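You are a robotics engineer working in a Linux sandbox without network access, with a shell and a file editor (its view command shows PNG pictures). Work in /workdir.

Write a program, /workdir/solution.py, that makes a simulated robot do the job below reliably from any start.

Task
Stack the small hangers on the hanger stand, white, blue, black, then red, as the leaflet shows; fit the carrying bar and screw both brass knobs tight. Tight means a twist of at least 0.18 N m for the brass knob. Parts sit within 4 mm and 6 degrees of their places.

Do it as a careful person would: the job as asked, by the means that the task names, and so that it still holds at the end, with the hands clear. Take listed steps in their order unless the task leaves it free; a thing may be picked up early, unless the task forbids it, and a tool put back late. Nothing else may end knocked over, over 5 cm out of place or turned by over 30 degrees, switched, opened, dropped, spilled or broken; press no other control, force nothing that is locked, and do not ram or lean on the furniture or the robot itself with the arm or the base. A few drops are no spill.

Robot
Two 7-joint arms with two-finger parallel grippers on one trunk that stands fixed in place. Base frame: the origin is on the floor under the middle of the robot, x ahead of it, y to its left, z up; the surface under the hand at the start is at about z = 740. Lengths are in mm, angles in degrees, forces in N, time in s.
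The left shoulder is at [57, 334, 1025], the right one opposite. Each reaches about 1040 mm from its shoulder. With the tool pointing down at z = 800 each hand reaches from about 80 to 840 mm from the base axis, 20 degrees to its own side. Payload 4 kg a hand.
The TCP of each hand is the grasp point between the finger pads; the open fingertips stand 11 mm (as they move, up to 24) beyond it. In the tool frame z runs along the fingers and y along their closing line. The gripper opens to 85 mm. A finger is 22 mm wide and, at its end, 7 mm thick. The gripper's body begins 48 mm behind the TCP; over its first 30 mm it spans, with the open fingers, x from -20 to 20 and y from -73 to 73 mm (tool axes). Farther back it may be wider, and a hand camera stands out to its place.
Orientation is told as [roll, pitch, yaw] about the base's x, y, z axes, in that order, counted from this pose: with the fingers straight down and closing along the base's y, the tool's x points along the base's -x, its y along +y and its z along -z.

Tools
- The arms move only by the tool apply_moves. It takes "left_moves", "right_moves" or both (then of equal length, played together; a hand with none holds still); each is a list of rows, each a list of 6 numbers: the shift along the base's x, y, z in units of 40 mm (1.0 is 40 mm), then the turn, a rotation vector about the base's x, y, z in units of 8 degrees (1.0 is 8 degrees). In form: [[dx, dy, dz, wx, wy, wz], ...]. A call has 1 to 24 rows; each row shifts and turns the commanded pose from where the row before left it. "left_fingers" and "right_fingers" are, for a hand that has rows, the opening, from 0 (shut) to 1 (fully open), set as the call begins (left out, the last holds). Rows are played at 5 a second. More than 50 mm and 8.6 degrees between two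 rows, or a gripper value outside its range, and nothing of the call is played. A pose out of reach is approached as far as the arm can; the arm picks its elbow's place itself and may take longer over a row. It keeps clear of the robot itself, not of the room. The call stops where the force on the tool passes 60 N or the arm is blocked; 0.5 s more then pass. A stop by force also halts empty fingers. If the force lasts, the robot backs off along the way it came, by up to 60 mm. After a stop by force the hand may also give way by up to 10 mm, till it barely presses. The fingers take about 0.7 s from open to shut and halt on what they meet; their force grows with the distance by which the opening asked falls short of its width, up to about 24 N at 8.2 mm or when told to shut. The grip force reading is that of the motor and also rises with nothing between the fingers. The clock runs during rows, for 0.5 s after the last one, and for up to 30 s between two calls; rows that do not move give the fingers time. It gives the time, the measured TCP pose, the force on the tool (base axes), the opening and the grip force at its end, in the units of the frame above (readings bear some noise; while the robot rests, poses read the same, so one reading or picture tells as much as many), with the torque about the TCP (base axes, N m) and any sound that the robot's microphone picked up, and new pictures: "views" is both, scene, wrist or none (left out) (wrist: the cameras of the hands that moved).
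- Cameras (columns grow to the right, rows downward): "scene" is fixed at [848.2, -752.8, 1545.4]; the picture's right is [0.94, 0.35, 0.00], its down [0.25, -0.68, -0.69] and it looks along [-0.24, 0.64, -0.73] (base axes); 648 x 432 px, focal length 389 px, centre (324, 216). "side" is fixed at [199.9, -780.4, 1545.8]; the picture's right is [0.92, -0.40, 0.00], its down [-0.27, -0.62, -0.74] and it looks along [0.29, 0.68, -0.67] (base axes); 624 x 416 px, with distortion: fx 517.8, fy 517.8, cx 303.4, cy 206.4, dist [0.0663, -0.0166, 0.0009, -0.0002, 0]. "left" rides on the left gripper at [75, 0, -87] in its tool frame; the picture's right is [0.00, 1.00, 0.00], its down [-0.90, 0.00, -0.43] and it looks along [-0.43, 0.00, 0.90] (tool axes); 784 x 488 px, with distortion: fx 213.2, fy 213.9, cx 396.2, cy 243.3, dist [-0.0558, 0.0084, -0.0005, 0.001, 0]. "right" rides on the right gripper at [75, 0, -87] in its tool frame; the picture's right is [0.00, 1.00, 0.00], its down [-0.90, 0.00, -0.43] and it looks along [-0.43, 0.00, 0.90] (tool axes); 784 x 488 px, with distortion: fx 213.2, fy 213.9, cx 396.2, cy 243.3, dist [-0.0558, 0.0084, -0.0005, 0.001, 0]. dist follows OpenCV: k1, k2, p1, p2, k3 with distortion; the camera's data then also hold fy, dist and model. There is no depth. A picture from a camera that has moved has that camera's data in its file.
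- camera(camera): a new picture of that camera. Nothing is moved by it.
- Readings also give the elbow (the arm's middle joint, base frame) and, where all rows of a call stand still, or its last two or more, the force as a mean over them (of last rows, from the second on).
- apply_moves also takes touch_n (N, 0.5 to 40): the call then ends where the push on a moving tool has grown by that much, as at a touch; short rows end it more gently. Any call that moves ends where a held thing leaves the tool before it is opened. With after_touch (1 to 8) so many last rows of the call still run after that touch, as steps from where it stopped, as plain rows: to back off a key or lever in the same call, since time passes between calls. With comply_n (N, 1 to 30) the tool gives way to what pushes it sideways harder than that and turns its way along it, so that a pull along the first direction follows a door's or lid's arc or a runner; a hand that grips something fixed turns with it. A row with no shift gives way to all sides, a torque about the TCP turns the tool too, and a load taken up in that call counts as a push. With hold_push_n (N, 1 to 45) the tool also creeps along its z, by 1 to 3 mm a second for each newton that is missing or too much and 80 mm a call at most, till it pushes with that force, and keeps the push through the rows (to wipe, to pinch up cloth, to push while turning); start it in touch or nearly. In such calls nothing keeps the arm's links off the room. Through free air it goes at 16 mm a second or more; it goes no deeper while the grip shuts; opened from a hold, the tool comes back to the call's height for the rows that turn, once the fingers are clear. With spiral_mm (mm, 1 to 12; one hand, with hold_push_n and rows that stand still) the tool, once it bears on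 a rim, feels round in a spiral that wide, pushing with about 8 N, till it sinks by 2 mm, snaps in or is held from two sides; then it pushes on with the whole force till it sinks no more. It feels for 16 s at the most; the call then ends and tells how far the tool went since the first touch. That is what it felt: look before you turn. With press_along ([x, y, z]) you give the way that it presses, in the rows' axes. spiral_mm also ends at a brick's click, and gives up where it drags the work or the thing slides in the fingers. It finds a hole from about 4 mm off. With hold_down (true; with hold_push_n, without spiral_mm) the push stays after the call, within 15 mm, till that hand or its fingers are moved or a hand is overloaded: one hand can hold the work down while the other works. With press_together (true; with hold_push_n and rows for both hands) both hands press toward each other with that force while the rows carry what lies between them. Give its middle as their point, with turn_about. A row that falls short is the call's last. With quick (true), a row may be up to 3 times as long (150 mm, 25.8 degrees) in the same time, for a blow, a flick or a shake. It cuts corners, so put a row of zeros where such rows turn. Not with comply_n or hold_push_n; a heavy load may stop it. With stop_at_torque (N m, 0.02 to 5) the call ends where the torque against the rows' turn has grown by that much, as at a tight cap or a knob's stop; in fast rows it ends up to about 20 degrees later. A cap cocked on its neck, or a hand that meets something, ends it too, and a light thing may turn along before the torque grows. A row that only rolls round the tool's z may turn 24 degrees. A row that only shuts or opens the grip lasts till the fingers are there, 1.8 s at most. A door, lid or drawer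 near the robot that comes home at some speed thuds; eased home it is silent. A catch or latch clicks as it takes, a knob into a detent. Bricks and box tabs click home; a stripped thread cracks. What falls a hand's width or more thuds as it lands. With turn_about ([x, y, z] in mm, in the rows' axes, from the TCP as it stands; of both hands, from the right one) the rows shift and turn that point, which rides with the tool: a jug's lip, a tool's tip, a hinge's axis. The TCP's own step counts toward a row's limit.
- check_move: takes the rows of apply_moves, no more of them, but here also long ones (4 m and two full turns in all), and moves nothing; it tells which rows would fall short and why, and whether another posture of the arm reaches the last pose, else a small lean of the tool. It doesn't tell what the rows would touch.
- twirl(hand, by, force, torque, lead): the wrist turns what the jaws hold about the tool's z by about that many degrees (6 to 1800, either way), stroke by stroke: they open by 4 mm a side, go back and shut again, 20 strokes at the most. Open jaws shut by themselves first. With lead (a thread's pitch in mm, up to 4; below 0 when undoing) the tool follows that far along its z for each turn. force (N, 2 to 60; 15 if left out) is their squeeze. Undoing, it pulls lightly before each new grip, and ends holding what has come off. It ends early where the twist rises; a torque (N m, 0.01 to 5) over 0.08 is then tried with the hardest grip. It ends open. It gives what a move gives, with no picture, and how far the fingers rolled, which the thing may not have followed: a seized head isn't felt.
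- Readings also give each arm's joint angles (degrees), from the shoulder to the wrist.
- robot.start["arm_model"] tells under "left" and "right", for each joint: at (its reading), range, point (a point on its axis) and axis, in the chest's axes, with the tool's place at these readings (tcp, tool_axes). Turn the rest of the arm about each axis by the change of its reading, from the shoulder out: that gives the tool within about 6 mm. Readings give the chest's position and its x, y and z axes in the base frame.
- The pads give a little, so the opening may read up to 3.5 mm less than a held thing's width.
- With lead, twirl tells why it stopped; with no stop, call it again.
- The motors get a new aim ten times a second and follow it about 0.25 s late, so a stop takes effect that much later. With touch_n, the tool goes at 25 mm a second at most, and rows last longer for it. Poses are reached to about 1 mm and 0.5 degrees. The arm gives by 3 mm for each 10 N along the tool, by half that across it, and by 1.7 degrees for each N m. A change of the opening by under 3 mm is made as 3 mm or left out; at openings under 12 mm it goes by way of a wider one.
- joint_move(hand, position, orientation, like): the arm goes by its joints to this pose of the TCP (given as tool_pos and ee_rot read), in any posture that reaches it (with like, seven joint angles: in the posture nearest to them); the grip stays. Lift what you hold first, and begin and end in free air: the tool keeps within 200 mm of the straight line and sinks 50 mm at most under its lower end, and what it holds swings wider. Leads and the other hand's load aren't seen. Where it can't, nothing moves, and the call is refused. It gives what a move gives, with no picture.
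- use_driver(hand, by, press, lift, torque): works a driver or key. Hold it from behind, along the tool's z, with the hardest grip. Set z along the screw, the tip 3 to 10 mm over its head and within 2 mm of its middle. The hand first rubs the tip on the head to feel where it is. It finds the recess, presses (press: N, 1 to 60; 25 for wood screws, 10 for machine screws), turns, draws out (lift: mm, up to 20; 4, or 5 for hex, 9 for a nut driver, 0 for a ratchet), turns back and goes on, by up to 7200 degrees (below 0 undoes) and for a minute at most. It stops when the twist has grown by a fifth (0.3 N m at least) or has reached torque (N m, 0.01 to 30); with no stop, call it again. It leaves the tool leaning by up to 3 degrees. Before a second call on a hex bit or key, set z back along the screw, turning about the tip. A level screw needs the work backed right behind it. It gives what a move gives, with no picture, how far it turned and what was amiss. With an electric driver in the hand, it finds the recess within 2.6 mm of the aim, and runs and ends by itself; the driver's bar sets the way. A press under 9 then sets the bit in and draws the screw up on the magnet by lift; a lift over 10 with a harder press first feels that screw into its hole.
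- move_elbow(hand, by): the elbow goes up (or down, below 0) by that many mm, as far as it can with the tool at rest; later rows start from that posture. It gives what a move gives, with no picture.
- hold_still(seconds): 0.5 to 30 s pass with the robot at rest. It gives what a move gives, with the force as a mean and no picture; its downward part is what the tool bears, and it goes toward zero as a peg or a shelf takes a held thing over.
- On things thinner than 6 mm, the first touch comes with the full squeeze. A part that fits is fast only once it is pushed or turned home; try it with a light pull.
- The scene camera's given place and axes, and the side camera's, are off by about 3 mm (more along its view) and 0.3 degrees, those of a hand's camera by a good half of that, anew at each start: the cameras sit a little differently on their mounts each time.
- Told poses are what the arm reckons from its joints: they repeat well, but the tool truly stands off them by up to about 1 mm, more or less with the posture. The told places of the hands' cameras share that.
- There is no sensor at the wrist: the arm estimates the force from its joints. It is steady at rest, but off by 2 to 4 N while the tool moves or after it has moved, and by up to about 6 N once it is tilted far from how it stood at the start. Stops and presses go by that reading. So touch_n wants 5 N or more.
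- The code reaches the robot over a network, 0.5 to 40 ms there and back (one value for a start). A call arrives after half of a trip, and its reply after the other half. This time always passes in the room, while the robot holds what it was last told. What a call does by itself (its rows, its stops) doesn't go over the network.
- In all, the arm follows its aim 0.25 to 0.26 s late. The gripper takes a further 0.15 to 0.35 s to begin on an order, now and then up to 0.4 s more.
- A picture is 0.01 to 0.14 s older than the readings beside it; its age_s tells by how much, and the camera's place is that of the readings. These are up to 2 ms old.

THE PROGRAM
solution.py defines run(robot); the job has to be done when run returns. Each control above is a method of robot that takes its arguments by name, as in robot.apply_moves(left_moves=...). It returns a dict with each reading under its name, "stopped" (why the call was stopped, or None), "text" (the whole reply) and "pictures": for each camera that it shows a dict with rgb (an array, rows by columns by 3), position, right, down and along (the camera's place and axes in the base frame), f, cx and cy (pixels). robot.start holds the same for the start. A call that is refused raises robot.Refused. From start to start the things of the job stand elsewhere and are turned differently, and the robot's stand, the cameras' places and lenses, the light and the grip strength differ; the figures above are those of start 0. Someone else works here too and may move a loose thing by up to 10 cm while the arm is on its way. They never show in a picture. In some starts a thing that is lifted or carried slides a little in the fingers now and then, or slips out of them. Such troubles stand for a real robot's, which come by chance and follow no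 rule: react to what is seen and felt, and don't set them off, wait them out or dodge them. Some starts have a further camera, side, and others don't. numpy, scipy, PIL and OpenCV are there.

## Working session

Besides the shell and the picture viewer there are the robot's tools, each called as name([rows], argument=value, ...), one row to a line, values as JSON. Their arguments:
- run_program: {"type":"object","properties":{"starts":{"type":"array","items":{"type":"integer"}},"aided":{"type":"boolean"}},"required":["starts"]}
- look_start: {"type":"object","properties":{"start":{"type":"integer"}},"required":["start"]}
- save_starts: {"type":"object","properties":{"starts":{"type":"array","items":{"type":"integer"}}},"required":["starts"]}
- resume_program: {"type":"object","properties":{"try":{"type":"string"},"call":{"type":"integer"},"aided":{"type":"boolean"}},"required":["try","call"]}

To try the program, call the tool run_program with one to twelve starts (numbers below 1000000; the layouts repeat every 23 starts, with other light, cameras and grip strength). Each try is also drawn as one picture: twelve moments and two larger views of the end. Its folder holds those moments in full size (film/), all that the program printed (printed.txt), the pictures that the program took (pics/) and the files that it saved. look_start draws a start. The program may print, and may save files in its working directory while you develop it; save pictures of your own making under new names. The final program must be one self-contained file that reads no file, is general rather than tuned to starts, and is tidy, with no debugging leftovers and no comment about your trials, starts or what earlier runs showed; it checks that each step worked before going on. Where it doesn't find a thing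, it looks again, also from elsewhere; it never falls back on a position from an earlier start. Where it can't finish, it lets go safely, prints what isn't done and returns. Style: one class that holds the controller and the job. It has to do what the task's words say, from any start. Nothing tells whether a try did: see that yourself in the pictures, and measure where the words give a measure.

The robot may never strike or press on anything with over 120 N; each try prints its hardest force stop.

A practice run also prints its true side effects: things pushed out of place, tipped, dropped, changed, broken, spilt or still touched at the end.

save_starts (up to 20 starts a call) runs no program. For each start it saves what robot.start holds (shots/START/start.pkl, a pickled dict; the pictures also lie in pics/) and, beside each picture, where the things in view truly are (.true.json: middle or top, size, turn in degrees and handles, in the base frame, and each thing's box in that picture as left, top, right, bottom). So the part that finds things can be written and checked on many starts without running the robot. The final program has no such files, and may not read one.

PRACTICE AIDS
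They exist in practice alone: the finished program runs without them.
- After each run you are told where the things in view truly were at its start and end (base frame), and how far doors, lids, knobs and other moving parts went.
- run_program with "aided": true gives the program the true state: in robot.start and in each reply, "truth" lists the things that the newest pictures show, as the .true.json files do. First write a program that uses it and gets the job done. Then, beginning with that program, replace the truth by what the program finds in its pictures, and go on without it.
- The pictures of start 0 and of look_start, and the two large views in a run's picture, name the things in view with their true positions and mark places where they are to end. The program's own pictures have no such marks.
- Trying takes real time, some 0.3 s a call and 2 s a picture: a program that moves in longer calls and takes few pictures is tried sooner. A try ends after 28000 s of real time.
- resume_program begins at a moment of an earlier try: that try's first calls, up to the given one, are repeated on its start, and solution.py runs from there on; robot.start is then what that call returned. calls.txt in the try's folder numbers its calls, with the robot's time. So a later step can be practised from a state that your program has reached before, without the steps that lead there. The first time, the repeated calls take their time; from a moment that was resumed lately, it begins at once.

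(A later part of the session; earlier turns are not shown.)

View /workdir/tmp/a.png

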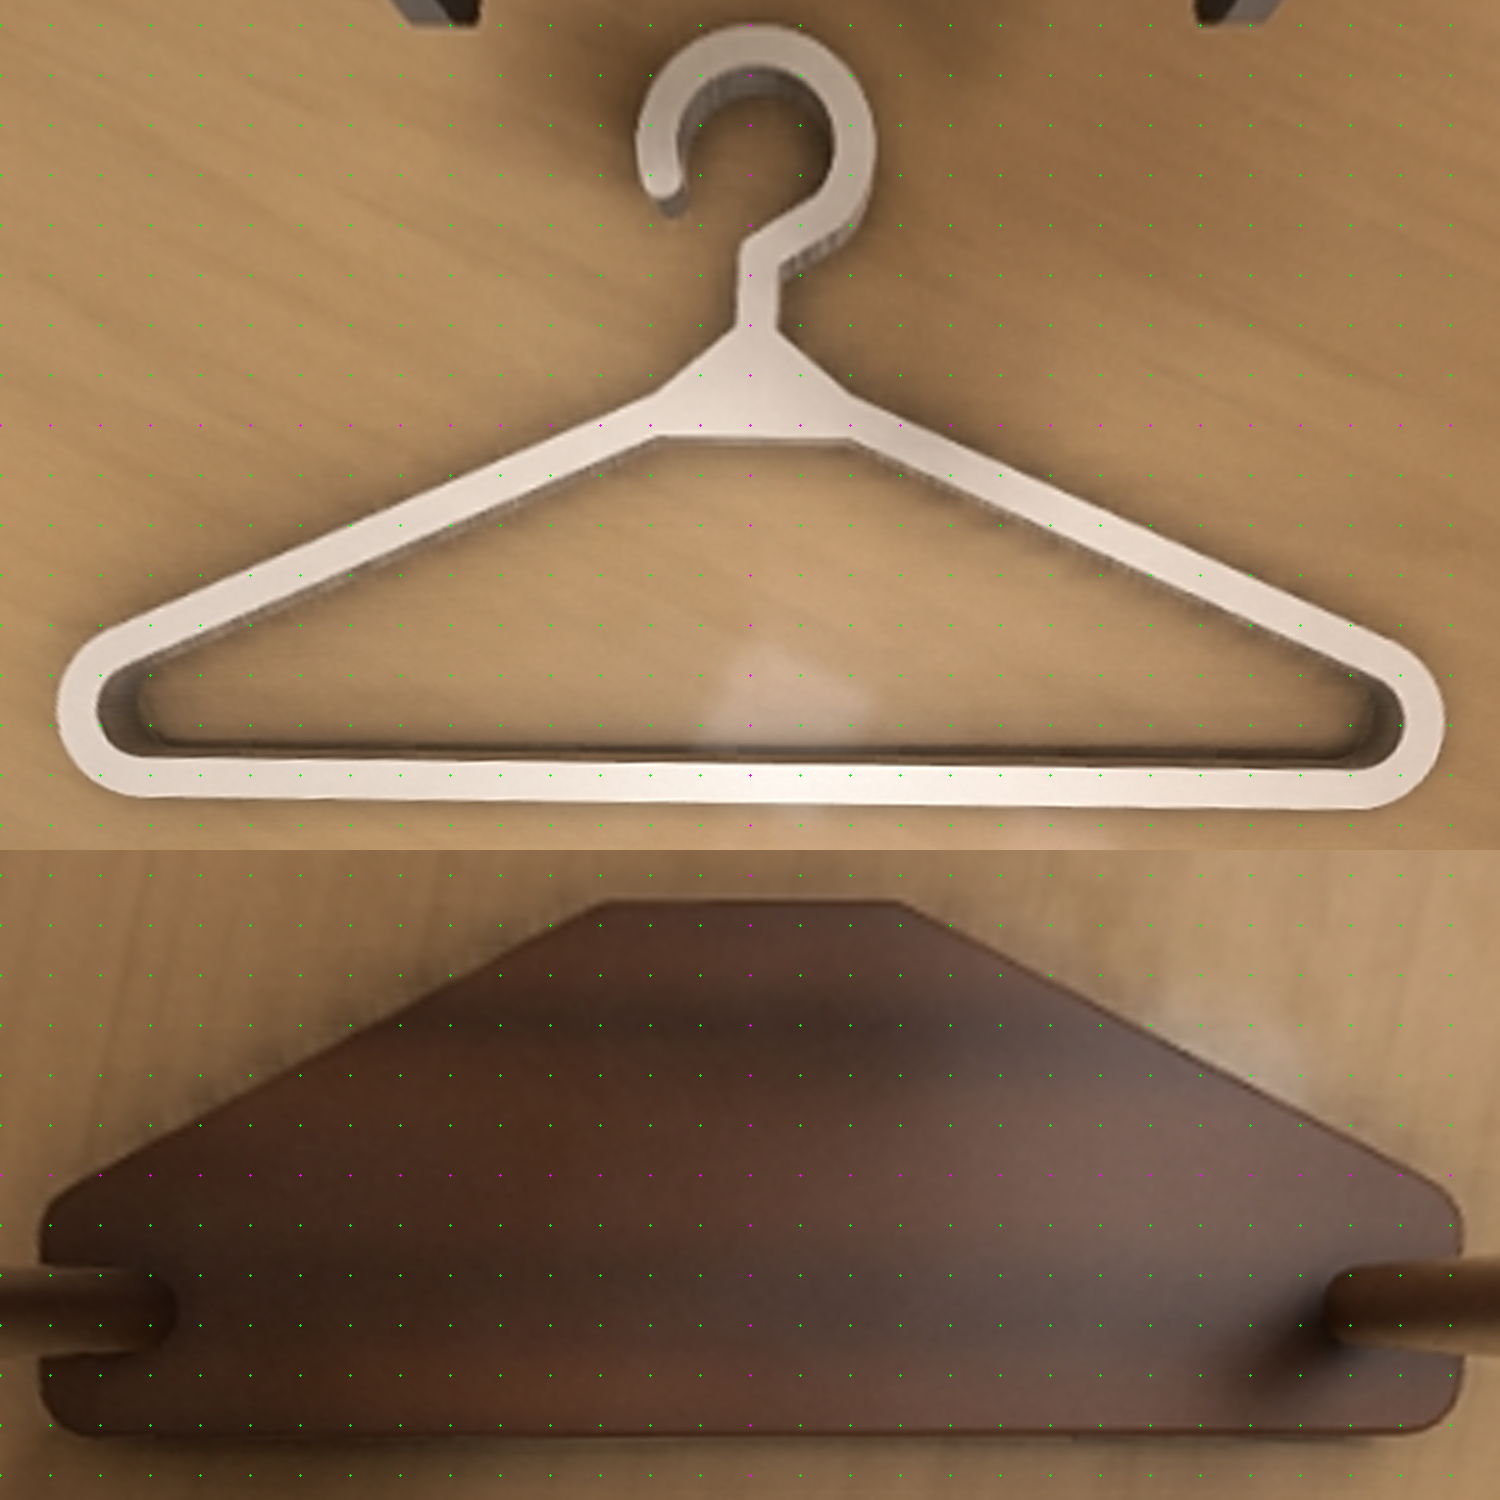

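View /workdir/tmp/b.png

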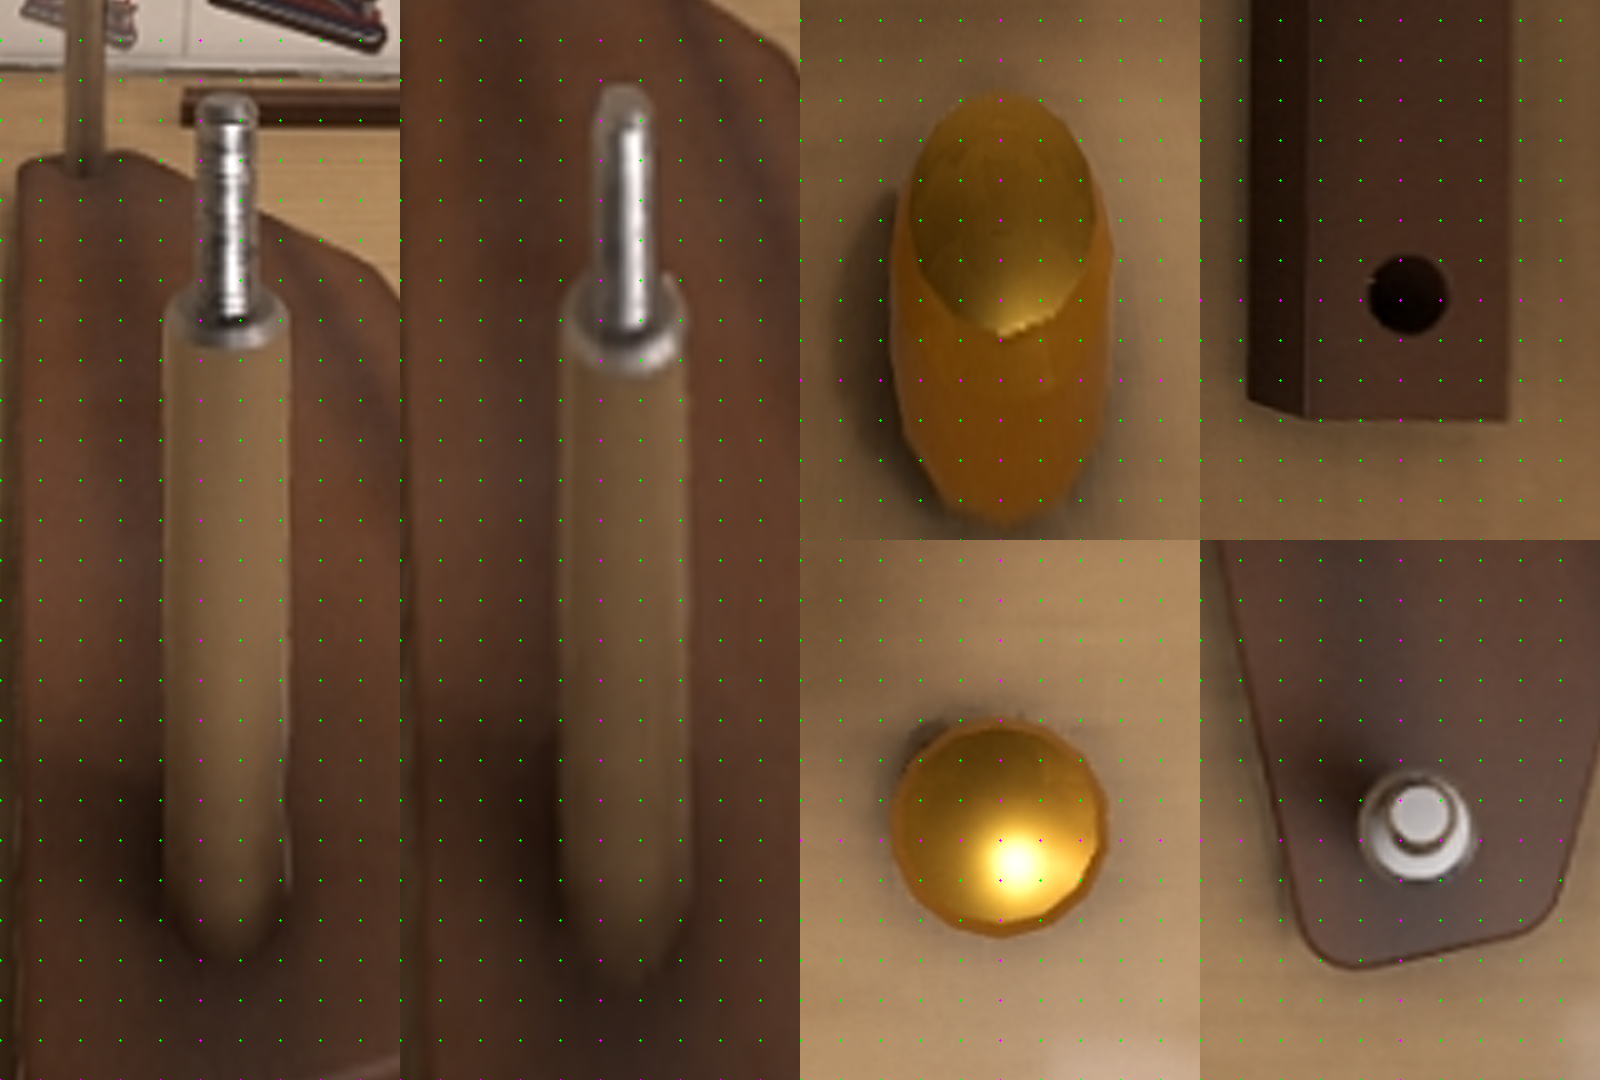

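```bash
cd /workdir; cat > tmp/base.py <<'E'
import numpy as np, cv2, pickle
from scipy.spatial.transform import Rotation as Rot
R0=np.diag([-1.,1,-1])
def rot(rpy): return Rot.from_euler('xyz',rpy,degrees=True).as_matrix()@R0
def fr(yaw):
    a=np.radians(yaw); return np.array([np.cos(a),np.sin(a),0]),np.array([-np.sin(a),np.cos(a),0])
Z=np.array([0,0,1.])
class B:
    def __init__(s,robot):
        s.r=robot; s.last=robot.start; s.n=0; s.cmd={}
        for h in('left','right'): s.sync(h)
    def sync(s,h):
        rpy=np.array(s.last[h+'_ee_rot'],float)
        if h in s.cmd: rpy[2]+=360*np.round((s.cmd[h][1][2]-rpy[2])/360)
        s.cmd[h]=(np.array(s.last[h+'_tool_pos'],float),rpy)
    def show(s,h,tag=''):
        l=s.last
        print(tag,h,'got',l[h+'_tool_pos'],l[h+'_ee_rot'],'F',l[h+'_force'],'T',l[h+'_ft_torque'],'gap',l[h+'_finger_gap'],l[h+'_grip_force'],'q',l[h+'_joint angles'],'t',l['time'])
        ex=[x for x in l['text'].split('\n') if not x.startswith(('left_','right_','chest','time'))]
        if ex: print('    ',ex)
    def go(s,h,p,rpy=None,fing=None,step=40,astep=8,still=0,**k):
        p0,a0=s.cmd[h]; p=np.array(p,float); a1=a0 if rpy is None else np.array(rpy,float)
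        n=int(max(1,np.ceil(np.linalg.norm(p-p0)/step),np.ceil(np.linalg.norm(a1-a0)/astep)))
        rows=[]
        for i in range(n):
            w=Rot.from_matrix(rot(a0+(a1-a0)*(i+1)/n)@rot(a0+(a1-a0)*i/n).T).as_rotvec(degrees=True)
            rows.append(list((p-p0)/n/40)+list(w/8))
        rows+=[[0]*6]*still
        s.cmd[h]=(p,a1)
        while rows:
            a={h+'_moves':rows[:24]}; rows=rows[24:]
            if fing is not None: a[h+'_fingers']=fing
            s.last=s.r.apply_moves(**a,**k)
            if s.last['stopped']: print('STOP',s.last['stopped']); s.sync(h); break
        s.show(h,f'{np.round(p,1)} {np.round(a1,1)}')
    def by(s,h,d,**k): s.go(h,s.cmd[h][0]+d,**k)
    def grip(s,h,f): s.by(h,[0,0,0],fing=f)
    def wait(s,h,t=.5): s.last=s.r.hold_still(seconds=t); s.show(h,'wait')
    def pic(s,h,name):
        r=s.r.camera(camera=h)
        p=r['pictures'][h]
        for k in ('left','right'):
            if k==h: p['tool']=(s.last[h+'_tool_pos'],s.last[h+'_ee_rot'],s.last[h+'_finger_gap'])
        p['truth']=r.get('truth')
        pickle.dump(p,open(name+'.pkl','wb')); cv2.imwrite(name+'.png',p['rgb'][:,:,::-1])
        return r
    def truth(s,cam='scene'):
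        t=s.r.camera(camera=cam)['truth']
        for x in t: print('   T',x['name'],x['centre'],x['yaw'],x['tilt'],x['foot_top_z'],{k:v for k,v in x.items() if k not in('name','centre','yaw','tilt','foot_top_z','size','box')})
        return t
E
cat tmp/base.py > solution.py; cat >> solution.py <<'E'
def run(robot):
    b=B(robot); h='right'
    b.go('left',[330,450,1050],[0,0,90])
    u,v=fr(-65.6); o=np.array([435,-263,740.])-60.5*v
    g=o-13*v
    b.go(h,g+Z*80,[0,0,-65.6],fing=.4)
    b.wait(h); b.wait(h); b.wait(h)
    b.by(h,[.3,0,0],still=2)
    b.by(h,[-.3,0,0],still=2)
    b.pic(h,'h0')
    b.go(h,g+Z*30,step=20)
    b.go(h,g+Z*10,step=3,touch_n=6)
    b.wait(h)
    b.by(h,[0,0,0],still=2)
    b.by(h,[0,0,5],still=2)
    b.go(h,g+Z*26,still=2)
    b.pic(h,'h1')
    b.grip(h,0); b.wait(h)
    b.pic(h,'h2')
    b.by(h,Z*30,step=10); b.pic(h,'h3')
    b.by(h,Z*110,step=25); b.truth()
    u,v=fr(-168); o=np.array([556,94,740.])-28*v; g=o-13*v
    b.go(h,g+Z*166,[0,0,-168],still=2); b.pic(h,'h4'); b.pic('side','s4'); b.truth()
    b.go(h,g+Z*130,step=5,still=2); b.pic(h,'h5')
    b.go(h,g+Z*105,step=3,touch_n=6); b.pic(h,'h6')
    b.go(h,g+Z*38,step=5,touch_n=6); b.pic(h,'h7'); b.pic('side','s7'); b.pic('scene','c7')
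    b.wait(h)
    b.grip(h,.3); b.by(h,Z*130,step=20); b.pic(h,'h8'); b.truth()
E
```

```text
(no output)
```

run_program(starts=[0], aided=true)

```text
start 0: the program ran to its end; ended at 39 s after 39 calls; force stops 0; side effects: none; picture: runs/005_start0/film.png
truly, at the start (base frame, mm): hanger stand middle [556.0, 94.0, 800.0], turned -168.0 degrees; small hanger middle [435.0, -263.0, 745.0], turned -65.0 degrees; small hanger middle [751.0, 359.0, 745.0], turned -90.0 degrees; small hanger middle [522.0, 364.0, 745.0], turned -87.0 degrees; small hanger middle [696.0, -328.0, 745.0], turned -97.0 degrees; carrying bar middle [790.0, -24.0, 746.0], turned -90.0 degrees; brass knob middle [362.0, 210.0, 751.0], turned -121.0 degrees; brass knob middle [512.0, -52.0, 751.0], turned 39.0 degrees
truly, at the end (base frame, mm): hanger stand middle [556.0, 94.0, 800.0], turned -168.0 degrees; small hanger middle [563.0, 61.0, 765.0], turned -168.0 degrees; small hanger middle [751.0, 359.0, 745.0], turned -90.0 degrees; small hanger middle [522.0, 364.0, 745.0], turned -87.0 degrees; small hanger middle [696.0, -328.0, 745.0], turned -97.0 degrees; carrying bar middle [790.0, -24.0, 746.0], turned -90.0 degrees; brass knob middle [362.0, 210.0, 751.0], turned -121.0 degrees; brass knob middle [512.0, -52.0, 751.0], turned 39.0 degrees; leaflet middle [958.0, 42.0, 873.0], turned -95.0 degrees
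95.0 0 [740.0, 1005.0] {}
[547.5 134.1 870. ] [   0.    0. -168.] right got [547.5, 133.7, 869.5] [0.1, 0.0, -168.1] F [-0.6, 0.5, 0.2] T [-0.01, -0.18, 0.02] gap 6.7 24.0 q [46.2, 59.8, 8.8, 40.7, -7.6, 79.9, -28.5] t 28.9
     ["right joints allow a turn about the tool's z of: [160.0, -220.0]"]
[547.5 134.1 845. ] [   0.    0. -168.] right got [547.3, 133.9, 844.1] [0.1, 0.0, -168.1] F [-0.6, 0.3, -0.2] T [0.08, -0.01, 0.19] gap 6.7 23.8 q [46.3, 61.0, 8.6, 43.0, -7.6, 76.5, -28.3] t 31.3
     ["right joints allow a turn about the tool's z of: [160.0, -220.0]"]
STOP stopped in row 14 (right hand): the force on the tool changed by as much as was asked; the commanded pose now lies on the row's line, as far along as the tool got
[547.5 134.1 778. ] [   0.    0. -168.] right got [548.5, 135.1, 786.2] [0.1, 0.1, -168.1] F [-0.1, 0.6, 1.1] T [-0.04, -0.17, 0.04] gap 6.7 23.8 q [46.3, 64.5, 8.2, 46.2, -7.7, 69.7, -28.2] t 34.9
     ["right joints allow a turn about the tool's z of: [160.0, -220.0]", "stopped in row 14 (right hand): the force on the tool changed by as much as was asked; the commanded pose now lies on the row's line, as far along as the tool got"]
wait right got [547.6, 133.9, 786.2] [0.1, 0.0, -168.0] F [-0.3, 1.2, 0.0] T [-0.01, -0.17, 0.09] gap 6.7 23.5 q [46.3, 64.2, 8.2, 46.7, -7.7, 69.5, -28.0] t 36.0
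[548.5 135.1 786.2] [ 1.000e-01  1.000e-01 -1.681e+02] right got [547.7, 133.9, 786.0] [0.1, 0.1, -168.2] F [0.1, 0.3, -0.2] T [0.02, -0.06, 0.02] gap 25.2 0.2 q [46.3, 64.2, 8.2, 46.8, -7.8, 69.4, -28.2] t 37.1
     ["right joints allow a turn about the tool's z of: [160.0, -220.0]"]
[548.5 135.1 916.2] [ 1.000e-01  1.000e-01 -1.681e+02] right got [547.4, 134.0, 916.0] [0.1, 0.1, -168.2] F [-0.3, -0.6, -0.1] T [0.07, -0.14, -0.03] gap 25.2 0.0 q [45.8, 58.5, 8.3, 35.1, -7.0, 86.8, -29.2] t 39.2
     ["right joints allow a turn about the tool's z of: [150.0, -220.0]"]
   T hanger stand [556.0, 94.0, 800.0] -168.0 0 [740.0, 861.0] {}
   T small hanger [563.0, 61.0, 765.0] -168.0 0 [760.0, 770.0] {}
   T small hanger [751.0, 359.0, 745.0] -90.0 0 [740.0, 750.0] {}
   T small hanger [522.0, 364.0, 745.0] -87.0 0 [740.0, 750.0] {}
   T small hanger [696.0, -328.0, 745.0] -97.0 0 [740.0, 750.0] {}
   T carrying bar [790.0, -24.0, 746.0] -90.0 0 [740.0, 753.0] {}
   T brass knob [362.0, 210.0, 751.0] -121.0 0 [740.0, 763.0] {}
   T brass knob [512.0, -52.0, 751.0] 39.0 0 [740.0, 763.0] {}
   T leaflet [958.0, 42.0, 873.0] -95.0 0 [740.0, 1005.0] {}
```

```bash
cd /workdir/runs/005_start0; grep -v "joints allow\|^   T" printed.txt | cut -c1-230 | head -22;  grep "   T small" printed.txt | grep -v "745.0"; python3 -c "
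import cv2,numpy as np
cv2.imwrite('../../tmp/a.png',np.vstack([np.hstack([cv2.imread(x+'.png') for x in r]) for r in (('h1','h3'),('h4','h5'),('h7','h8'))]))
cv2.imwrite('../../tmp/b.png',np.hstack([cv2.resize(cv2.imread(x+'.png')[30:260,170:420],None,fx=3,fy=3,interpolation=cv2.INTER_CUBIC) for x in ('s7','c7')]))
"
```

```text
[ 330.  450. 1050.] [ 0.  0. 90.] left got [329.8, 450.9, 1050.2] [-0.3, 0.1, 90.2] F [1.1, -1.2, -0.5] T [0.44, 0.21, -0.04] gap 85.3 0.1 q [-67.0, -0.1, -41.8, 105.9, -0.3, 73.9, 115.1] t 3.0
[ 368.1 -293.4  820. ] [  0.    0.  -65.6] right got [368.1, -293.8, 819.6] [-0.1, 0.2, -65.6] F [-0.4, 0.3, 0.4] T [0.01, -0.06, 0.06] gap 33.9 0.0 q [-10.9, 25.9, -22.3, 128.8, 19.9, 28.6, 87.3] t 5.3
wait right got [368.4, -293.4, 820.0] [-0.2, 0.1, -65.4] F [0.1, -0.1, 0.5] T [0.06, -0.01, 0.04] gap 33.9 0.0 q [-10.7, 25.9, -22.3, 128.8, 20.0, 28.8, 87.3] t 6.3
wait right got [368.4, -293.4, 819.9] [-0.2, 0.1, -65.4] F [0.1, -0.1, 0.4] T [0.06, -0.01, 0.04] gap 33.9 0.1 q [-10.7, 25.9, -22.3, 128.8, 20.0, 28.8, 87.3] t 7.3
wait right got [368.4, -293.4, 819.9] [-0.2, 0.1, -65.4] F [0.1, -0.1, 0.5] T [0.06, -0.01, 0.04] gap 33.9 0.1 q [-10.7, 25.9, -22.3, 128.8, 20.0, 28.8, 87.3] t 8.3
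[ 368.4 -293.4  820. ] [  0.    0.  -65.6] right got [368.4, -293.4, 819.9] [-0.2, 0.1, -65.4] F [0.1, 0.0, 0.5] T [0.04, -0.01, 0.04] gap 33.9 0.0 q [-10.7, 25.9, -22.3, 128.8, 20.0, 28.8, 87.3] t 9.4
[ 368.1 -293.4  820. ] [  0.    0.  -65.6] right got [368.4, -293.4, 819.9] [-0.2, 0.1, -65.4] F [0.1, 0.0, 0.5] T [0.05, -0.01, 0.04] gap 33.9 0.1 q [-10.7, 25.9, -22.3, 128.8, 20.0, 28.8, 87.3] t 10.6
[ 368.1 -293.4  770. ] [  0.    0.  -65.6] right got [368.2, -293.8, 769.8] [-0.2, 0.1, -65.4] F [-0.1, -0.3, 0.4] T [0.04, -0.07, 0.05] gap 33.9 0.2 q [-4.7, 33.4, -14.8, 131.2, 26.3, 18.4, 81.7] t 11.7
STOP stopped in row 5 (right hand): the force on the tool changed by as much as was asked; the commanded pose now lies on the row's line, as far along as the tool got
[ 368.1 -293.4  750. ] [  0.    0.  -65.6] right got [368.3, -292.9, 763.4] [-0.2, 0.1, -65.4] F [-0.4, -0.1, 1.8] T [0.11, -0.07, 0.07] gap 33.9 0.0 q [-3.7, 34.4, -13.7, 131.4, 27.0, 16.9, 80.9] t 13.1
wait right got [368.5, -293.0, 763.4] [-0.2, 0.1, -65.4] F [-0.1, -0.2, 1.3] T [0.12, -0.06, 0.07] gap 33.9 0.0 q [-3.7, 34.4, -13.7, 131.4, 27.0, 17.0, 80.9] t 14.2
[ 368.3 -292.9  763.4] [ -0.2   0.1 -65.4] right got [368.5, -293.0, 763.4] [-0.2, 0.1, -65.4] F [0.0, -0.2, 1.2] T [0.12, -0.05, 0.06] gap 33.9 0.1 q [-3.7, 34.4, -13.7, 131.4, 27.0, 17.0, 80.9] t 15.3
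[ 368.3 -292.9  768.4] [ -0.2   0.1 -65.4] right got [368.3, -293.1, 768.6] [-0.2, 0.1, -65.4] F [0.9, -0.8, 0.5] T [0.17, 0.07, -0.07] gap 33.9 0.0 q [-4.4, 33.5, -14.6, 131.3, 26.6, 18.0, 81.3] t 16.4
[ 368.1 -293.4  766. ] [ -0.2   0.1 -65.4] right got [368.2, -294.2, 765.9] [-0.2, 0.1, -65.4] F [1.5, 0.6, 0.1] T [-0.02, 0.19, 0.0] gap 33.9 0.1 q [-4.3, 34.0, -14.2, 131.4, 26.9, 17.5, 81.2] t 17.5
[ 368.1 -293.4  766. ] [ -0.2   0.1 -65.4] right got [368.1, -294.2, 766.0] [-0.2, 0.1, -65.4] F [1.9, 1.3, 0.5] T [-0.09, 0.28, -0.01] gap 6.7 24.2 q [-4.3, 34.0, -14.2, 131.4, 26.9, 17.5, 81.2] t 18.9
wait right got [368.2, -294.2, 766.0] [-0.2, 0.1, -65.4] F [-0.3, 0.2, 0.0] T [0.03, -0.05, 0.04] gap 6.7 23.5 q [-4.2, 34.0, -14.2, 131.4, 26.9, 17.5, 81.2] t 19.9
[ 368.1 -293.4  796. ] [ -0.2   0.1 -65.4] right got [368.1, -294.2, 796.1] [-0.2, 0.1, -65.4] F [-0.5, 0.0, -0.1] T [0.07, -0.06, -0.04] gap 6.7 23.3 q [-8.4, 29.4, -19.5, 130.1, 23.7, 23.9, 84.0] t 21.0
[ 368.1 -293.4  906. ] [ -0.2   0.1 -65.4] right got [368.0, -293.8, 906.1] [-0.2, 0.1, -65.4] F [0.0, 0.4, -0.7] T [0.0, -0.12, -0.13] gap 6.7 23.9 q [-19.6, 14.6, -31.1, 121.8, 10.3, 46.3, 96.7] t 22.7
[547.5 134.1 906. ] [   0.    0. -168.] right got [547.3, 134.0, 905.7] [0.1, 0.0, -168.1] F [-0.8, -0.5, 0.1] T [0.12, -0.23, -0.07] gap 6.7 24.2 q [46.0, 58.8, 9.0, 36.3, -7.6, 85.3, -28.8] t 26.3
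[547.5 134.1 870. ] [   0.    0. -168.] right got [547.5, 133.7, 869.5] [0.1, 0.0, -168.1] F [-0.6, 0.5, 0.2] T [-0.01, -0.18, 0.02] gap 6.7 24.0 q [46.2, 59.8, 8.8, 40.7, -7.6, 79.9, -28.5] t 28.9
[547.5 134.1 845. ] [   0.    0. -168.] right got [547.3, 133.9, 844.1] [0.1, 0.0, -168.1] F [-0.6, 0.3, -0.2] T [0.08, -0.01, 0.19] gap 6.7 23.8 q [46.3, 61.0, 8.6, 43.0, -7.6, 76.5, -28.3] t 31.3
STOP stopped in row 14 (right hand): the force on the tool changed by as much as was asked; the commanded pose now lies on the row's line, as far along as the tool got
   T small hanger [435.0, -263.0, 885.0] -65.0 0 [880.0, 890.0] {}
   T small hanger [563.0, 61.0, 885.0] -168.0 0 [879.0, 891.0] {}
   T small hanger [563.0, 61.0, 765.0] -168.0 0 [760.0, 770.0] {}
```

View /workdir/tmp/a.png

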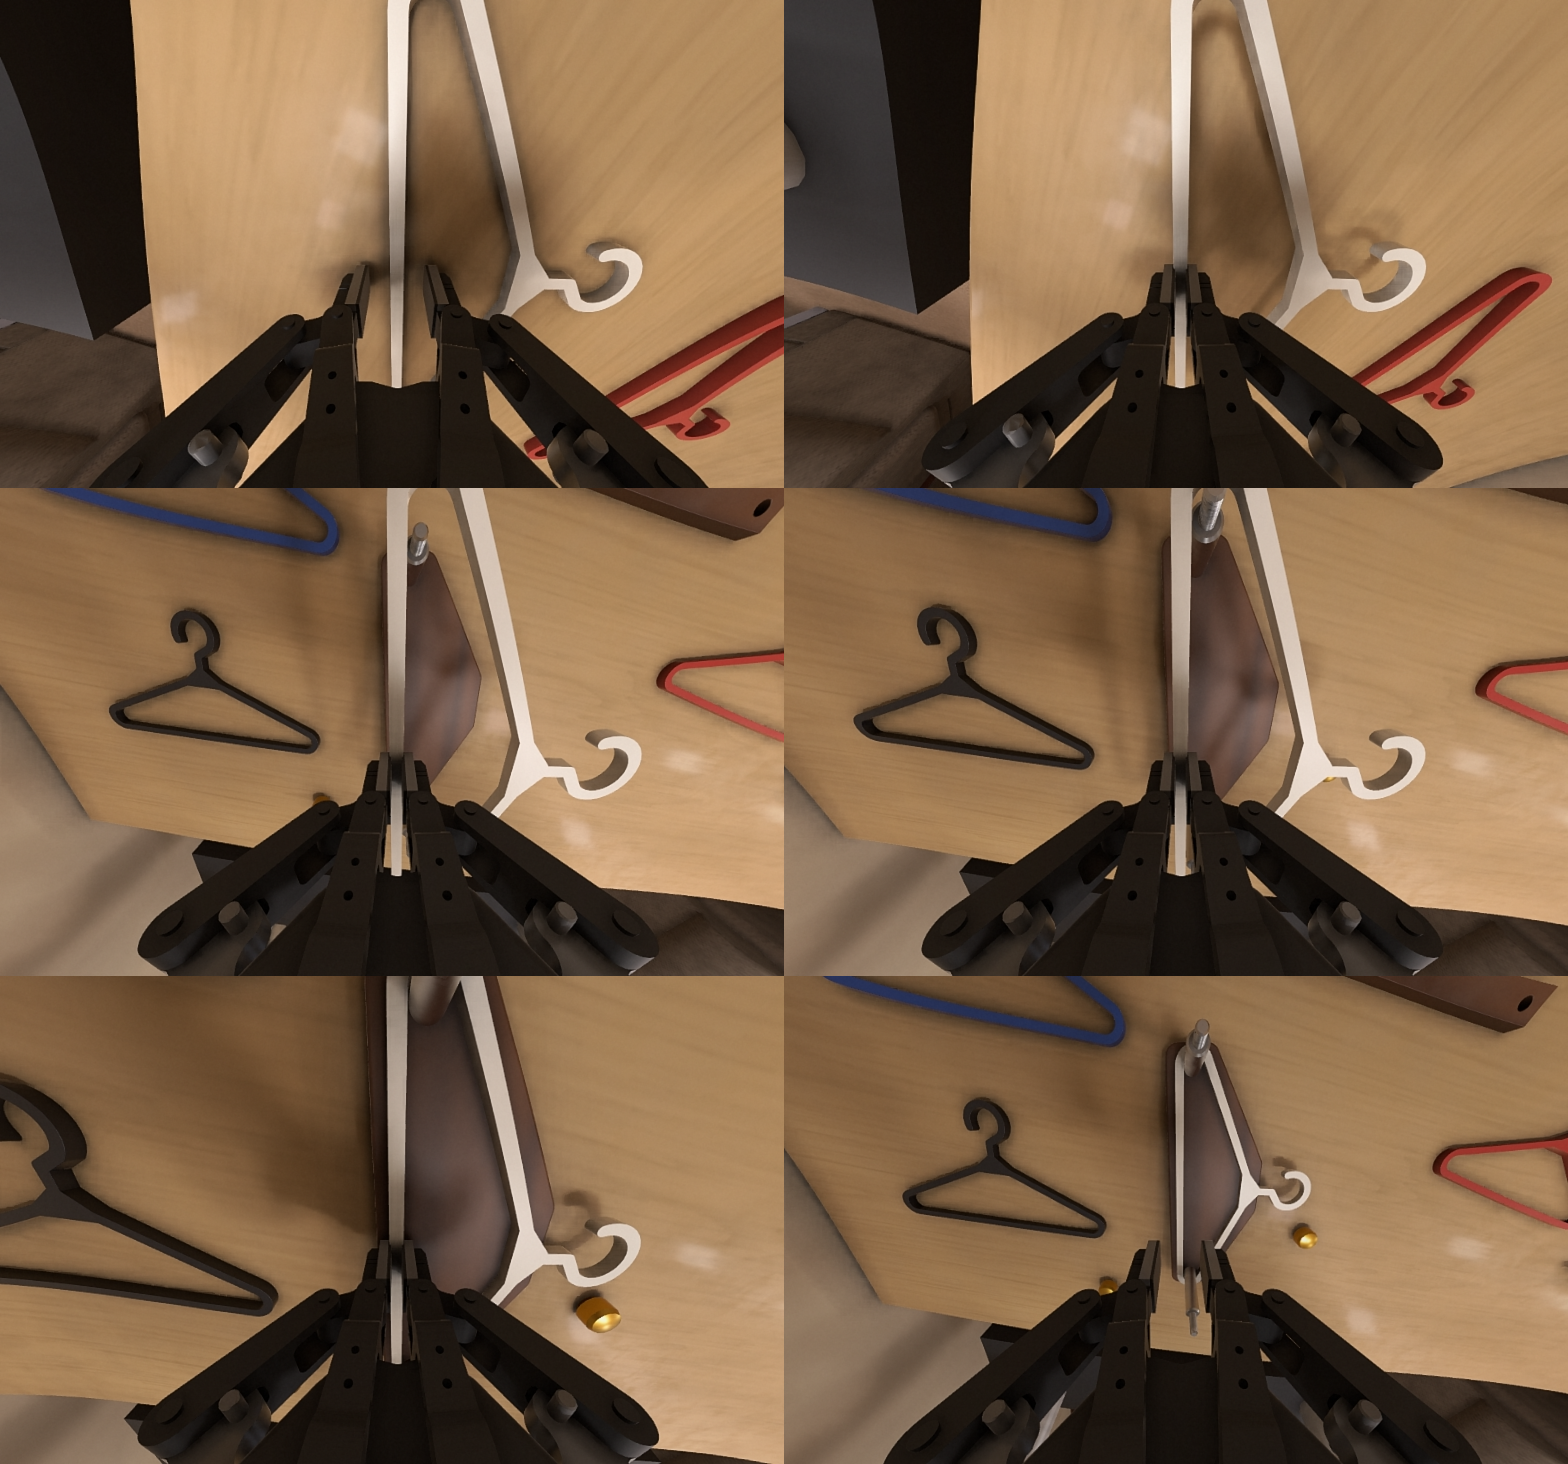

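View /workdir/tmp/b.png

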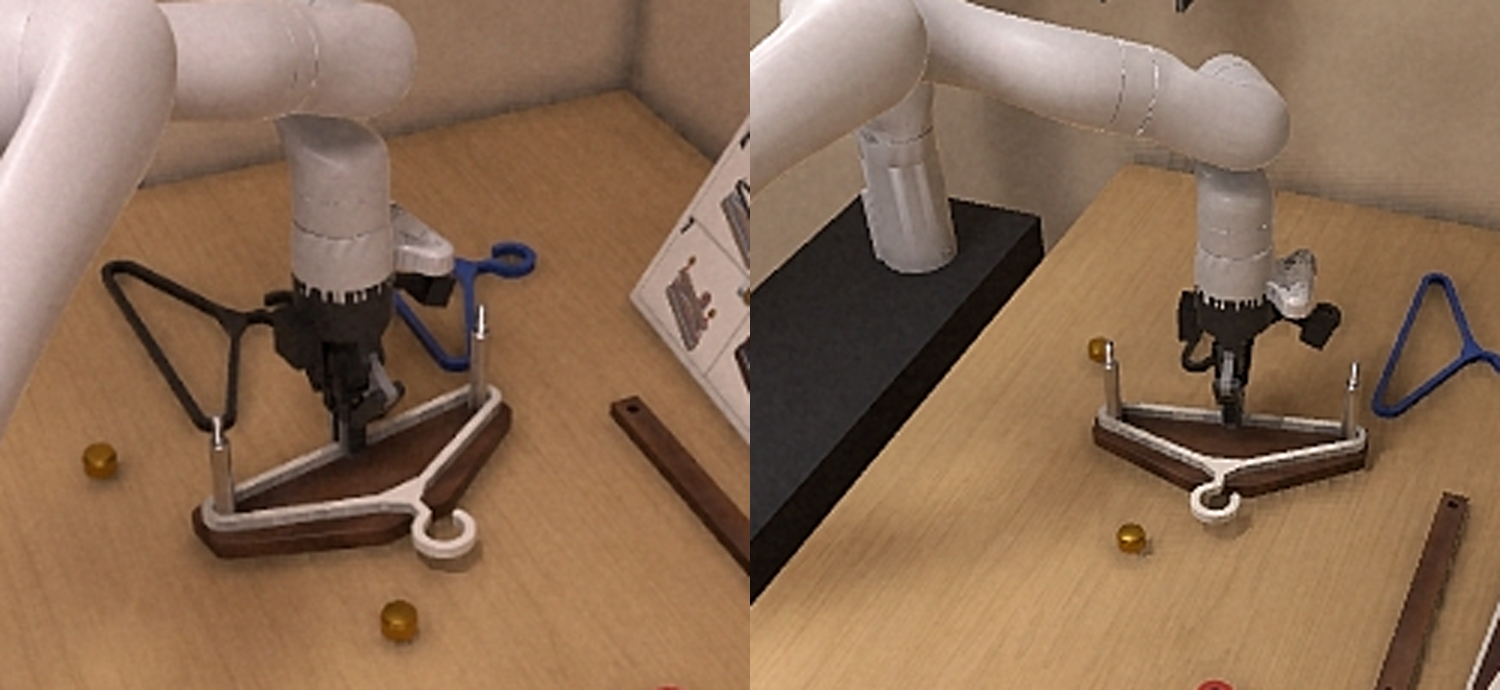

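```bash
cd /workdir; python3 - <<'E'
s=open('tmp/base.py').read()
s=s.replace("""def rot(rpy): return Rot.from_euler('xyz',rpy,degrees=True).as_matrix()@R0""","""def rot(rpy): return Rot.from_euler('xyz',rpy,degrees=True).as_matrix()@R0
def tz(rpy): return rot(rpy)[:,2]""")
s=s.replace("""print('STOP',s.last['stopped']); s.sync(h); break""","""
                print('STOP',s.last['stopped'][:60])
                if 'line' in s.last['stopped'] and np.linalg.norm(p-p0)>0:
                    d=(p-p0)/np.linalg.norm(p-p0); s.cmd[h]=(p0+d*((np.array(s.last[h+'_tool_pos'])-p0)@d),a1)
                else: s.sync(h)
                break""")
s=s.replace("if not x.startswith(('left_','right_','chest','time'))","if not x.startswith(('left_','right_','chest','time')) and 'joints allow' not in x")
s=s.replace("def truth(s,cam='scene'):","def truth(s,only='',cam='scene'):").replace("for x in t: print(","for x in t:\n            if only in x['name']: print(")
s=s.replace("{k:v for k,v in x.items() if k not in('name','centre','yaw','tilt','foot_top_z','size','box')})","x['size'],{k:v for k,v in x.items() if k not in('name','centre','yaw','tilt','foot_top_z','size','box')})")
s=s.replace("        return t\n","        return [x for x in t if only in x['name']]\n")
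open('tmp/base.py','w').write(s)
E
cat tmp/base.py > solution.py; cat >> solution.py <<'E'
def run(robot):
    b=B(robot); h='right'
    b.go('left',[330,450,1050],[0,0,90])
    b.truth('leaf')
    # yaw -90: tool x = +y (camera on +y side), tool y=+x. pitch>0 lifts camera side
    for th in (10,15,20,25):
        t=b.truth('bar')[0]; c=np.array(t['centre']); u,v=fr(t['yaw'])
        if v[0]<0: u,v=-u,-v
        yaw=np.degrees(np.arctan2(u[1],u[0]))
        phi=25
        R=Rot.from_rotvec(u*th,degrees=True).as_matrix()@rot([0,phi,yaw])
        if R[0,2]<0: R=Rot.from_rotvec(-u*th,degrees=True).as_matrix()@rot([0,phi,yaw])
        rpy=Rot.from_matrix(R@R0).as_euler('xyz',degrees=True)
        print('th',th,rpy,R[:,2])
        g=np.array([c[0],c[1],748])+u*15-R[:,2]*19
        gap=36
        low=min((g+R@[x,y,23.4])[2] for x in(-11,11) for y in (-gap/2-7,gap/2+7)); g[2]+=741-low
        b.go(h,g+Z*60-R[:,2]*20,rpy,fing=gap/85)
        b.go(h,g+Z*10,step=15); b.go(h,g,step=3,touch_n=6)
        b.pic(h,f'b{th}a')
        b.grip(h,0); b.wait(h); b.truth('bar')
        b.by(h,Z*30,step=10); b.truth('bar'); b.pic(h,f'b{th}b')
        if b.last['right_finger_gap']>10:
            b.go(h,b.cmd[h][0]+[-25,0,0],[0,phi+8,yaw]); b.truth('bar')
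            b.go(h,b.cmd[h][0]+[25,0,0],rpy); b.by(h,-Z*29,step=5,touch_n=6)
        b.grip(h,gap/85); b.by(h,Z*50)
E
```

```text
(no output)
```

run_program(starts=[0], aided=true)

```text
start 0: the program ran to its end; ended at 48 s after 58 calls; force stops 0; side effects: none; picture: runs/006_start0/film.png
truly, at the start (base frame, mm): hanger stand middle [556.0, 94.0, 800.0], turned -168.0 degrees; small hanger middle [435.0, -263.0, 745.0], turned -65.0 degrees; small hanger middle [751.0, 359.0, 745.0], turned -90.0 degrees; small hanger middle [522.0, 364.0, 745.0], turned -87.0 degrees; small hanger middle [696.0, -328.0, 745.0], turned -97.0 degrees; carrying bar middle [790.0, -24.0, 746.0], turned -90.0 degrees; brass knob middle [362.0, 210.0, 751.0], turned -121.0 degrees; brass knob middle [512.0, -52.0, 751.0], turned 39.0 degrees
truly, at the end (base frame, mm): hanger stand middle [556.0, 94.0, 800.0], turned -168.0 degrees; small hanger middle [435.0, -263.0, 745.0], turned -65.0 degrees; small hanger middle [751.0, 359.0, 745.0], turned -90.0 degrees; small hanger middle [522.0, 364.0, 745.0], turned -87.0 degrees; small hanger middle [696.0, -328.0, 745.0], turned -97.0 degrees; carrying bar middle [843.0, 28.0, 746.0], turned -92.0 degrees; brass knob middle [362.0, 210.0, 751.0], turned -121.0 degrees; brass knob middle [512.0, -52.0, 751.0], turned 39.0 degrees; leaflet middle [958.0, 42.0, 873.0], turned -94.0 degrees
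824.0, 27.0, 746.0] -87.0 0 [740.0, 753.0] [276.0, 26.0, 13.0] {}
[801.7   3.1 803.8] [ 21.9  23.4 -81.9] right got [802.2, 3.6, 804.0] [21.7, 23.4, -81.9] F [0.6, 0.2, 1.4] T [0.06, 0.02, 0.02] gap 36.0 0.1 q [9.4, 69.3, -25.6, 45.4, 6.6, 41.8, 76.1] t 37.1
[801.7   3.1 853.8] [ 21.9  23.4 -81.9] right got [801.8, 3.0, 853.9] [21.7, 23.4, -81.9] F [0.4, 0.5, 0.8] T [0.05, 0.04, -0.12] gap 36.0 0.0 q [9.6, 65.8, -25.7, 43.4, 6.4, 46.9, 75.0] t 38.0
   T carrying bar [824.0, 27.0, 746.0] -87.0 0 [740.0, 753.0] [276.0, 26.0, 13.0] {}
th 25 [ 27.22643521  22.52101212 -75.85157067] [ 0.36037917  0.44208491 -0.8213938 ]
[810.7  -5.2 851.4] [ 27.2  22.5 -75.9] right got [810.7, -5.0, 852.7] [27.3, 22.8, -75.9] F [0.0, 1.1, 1.8] T [-0.12, -0.06, -0.1] gap 36.0 0.0 q [6.8, 65.3, -28.2, 48.1, 7.2, 40.3, 81.5] t 38.9
[817.9   3.6 785. ] [ 27.2  22.5 -75.9] right got [817.6, 4.4, 784.7] [27.3, 22.8, -75.9] F [0.6, 0.1, 1.8] T [0.12, 0.01, 0.03] gap 36.0 0.0 q [7.9, 71.8, -27.9, 46.3, 7.8, 35.7, 82.8] t 40.5
[817.9   3.6 775. ] [ 27.2  22.5 -75.9] right got [817.5, 4.2, 775.5] [27.3, 22.8, -76.0] F [-0.2, 0.3, 1.7] T [0.09, -0.12, 0.04] gap 36.0 0.1 q [7.9, 72.6, -27.9, 46.4, 7.9, 35.0, 83.0] t 41.8
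[817.9   3.6 775. ] [ 27.2  22.5 -75.9] right got [817.8, 4.0, 776.6] [27.4, 22.8, -75.9] F [0.6, 1.1, 4.4] T [-0.02, -0.04, -0.04] gap 0.0 14.7 q [7.8, 72.5, -27.9, 46.5, 7.9, 34.9, 83.0] t 43.3
wait right got [817.8, 4.0, 776.6] [27.4, 22.8, -75.9] F [0.7, 1.1, 4.3] T [-0.02, -0.05, -0.04] gap 0.0 14.3 q [7.8, 72.5, -27.9, 46.5, 7.9, 34.9, 83.0] t 44.3
   T carrying bar [843.0, 28.0, 746.0] -92.0 0 [740.0, 753.0] [276.0, 26.0, 13.0] {}
STOP stopped in row 3 (right hand): the held thing left the tool;
[817.9   3.6 805. ] [ 27.2  22.5 -75.9] right got [817.4, 3.6, 795.8] [27.2, 22.8, -76.0] F [-0.4, -0.5, 1.3] T [0.13, -0.04, -0.27] gap 0.0 19.3 q [7.9, 70.9, -27.9, 46.2, 7.8, 36.7, 82.4] t 45.1
     ['stopped in row 3 (right hand): the held thing left the tool; the commanded pose is now the measured one']
   T carrying bar [843.0, 28.0, 746.0] -92.0 0 [740.0, 753.0] [276.0, 26.0, 13.0] {}
[817.4   3.6 795.8] [ 27.2  22.8 -76. ] right got [817.4, 3.6, 796.0] [27.2, 22.8, -76.0] F [0.5, -0.5, 1.5] T [0.09, 0.05, -0.12] gap 36.0 0.2 q [7.9, 70.9, -27.9, 46.2, 7.8, 36.8, 82.4] t 46.5
[817.4   3.6 845.8] [ 27.2  22.8 -76. ] right got [817.3, 3.8, 845.3] [27.1, 22.7, -76.0] F [0.5, 1.9, 1.8] T [-0.22, 0.08, -0.12] gap 36.0 0.1 q [8.1, 67.3, -28.0, 44.7, 7.5, 41.6, 81.2] t 47.6
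```

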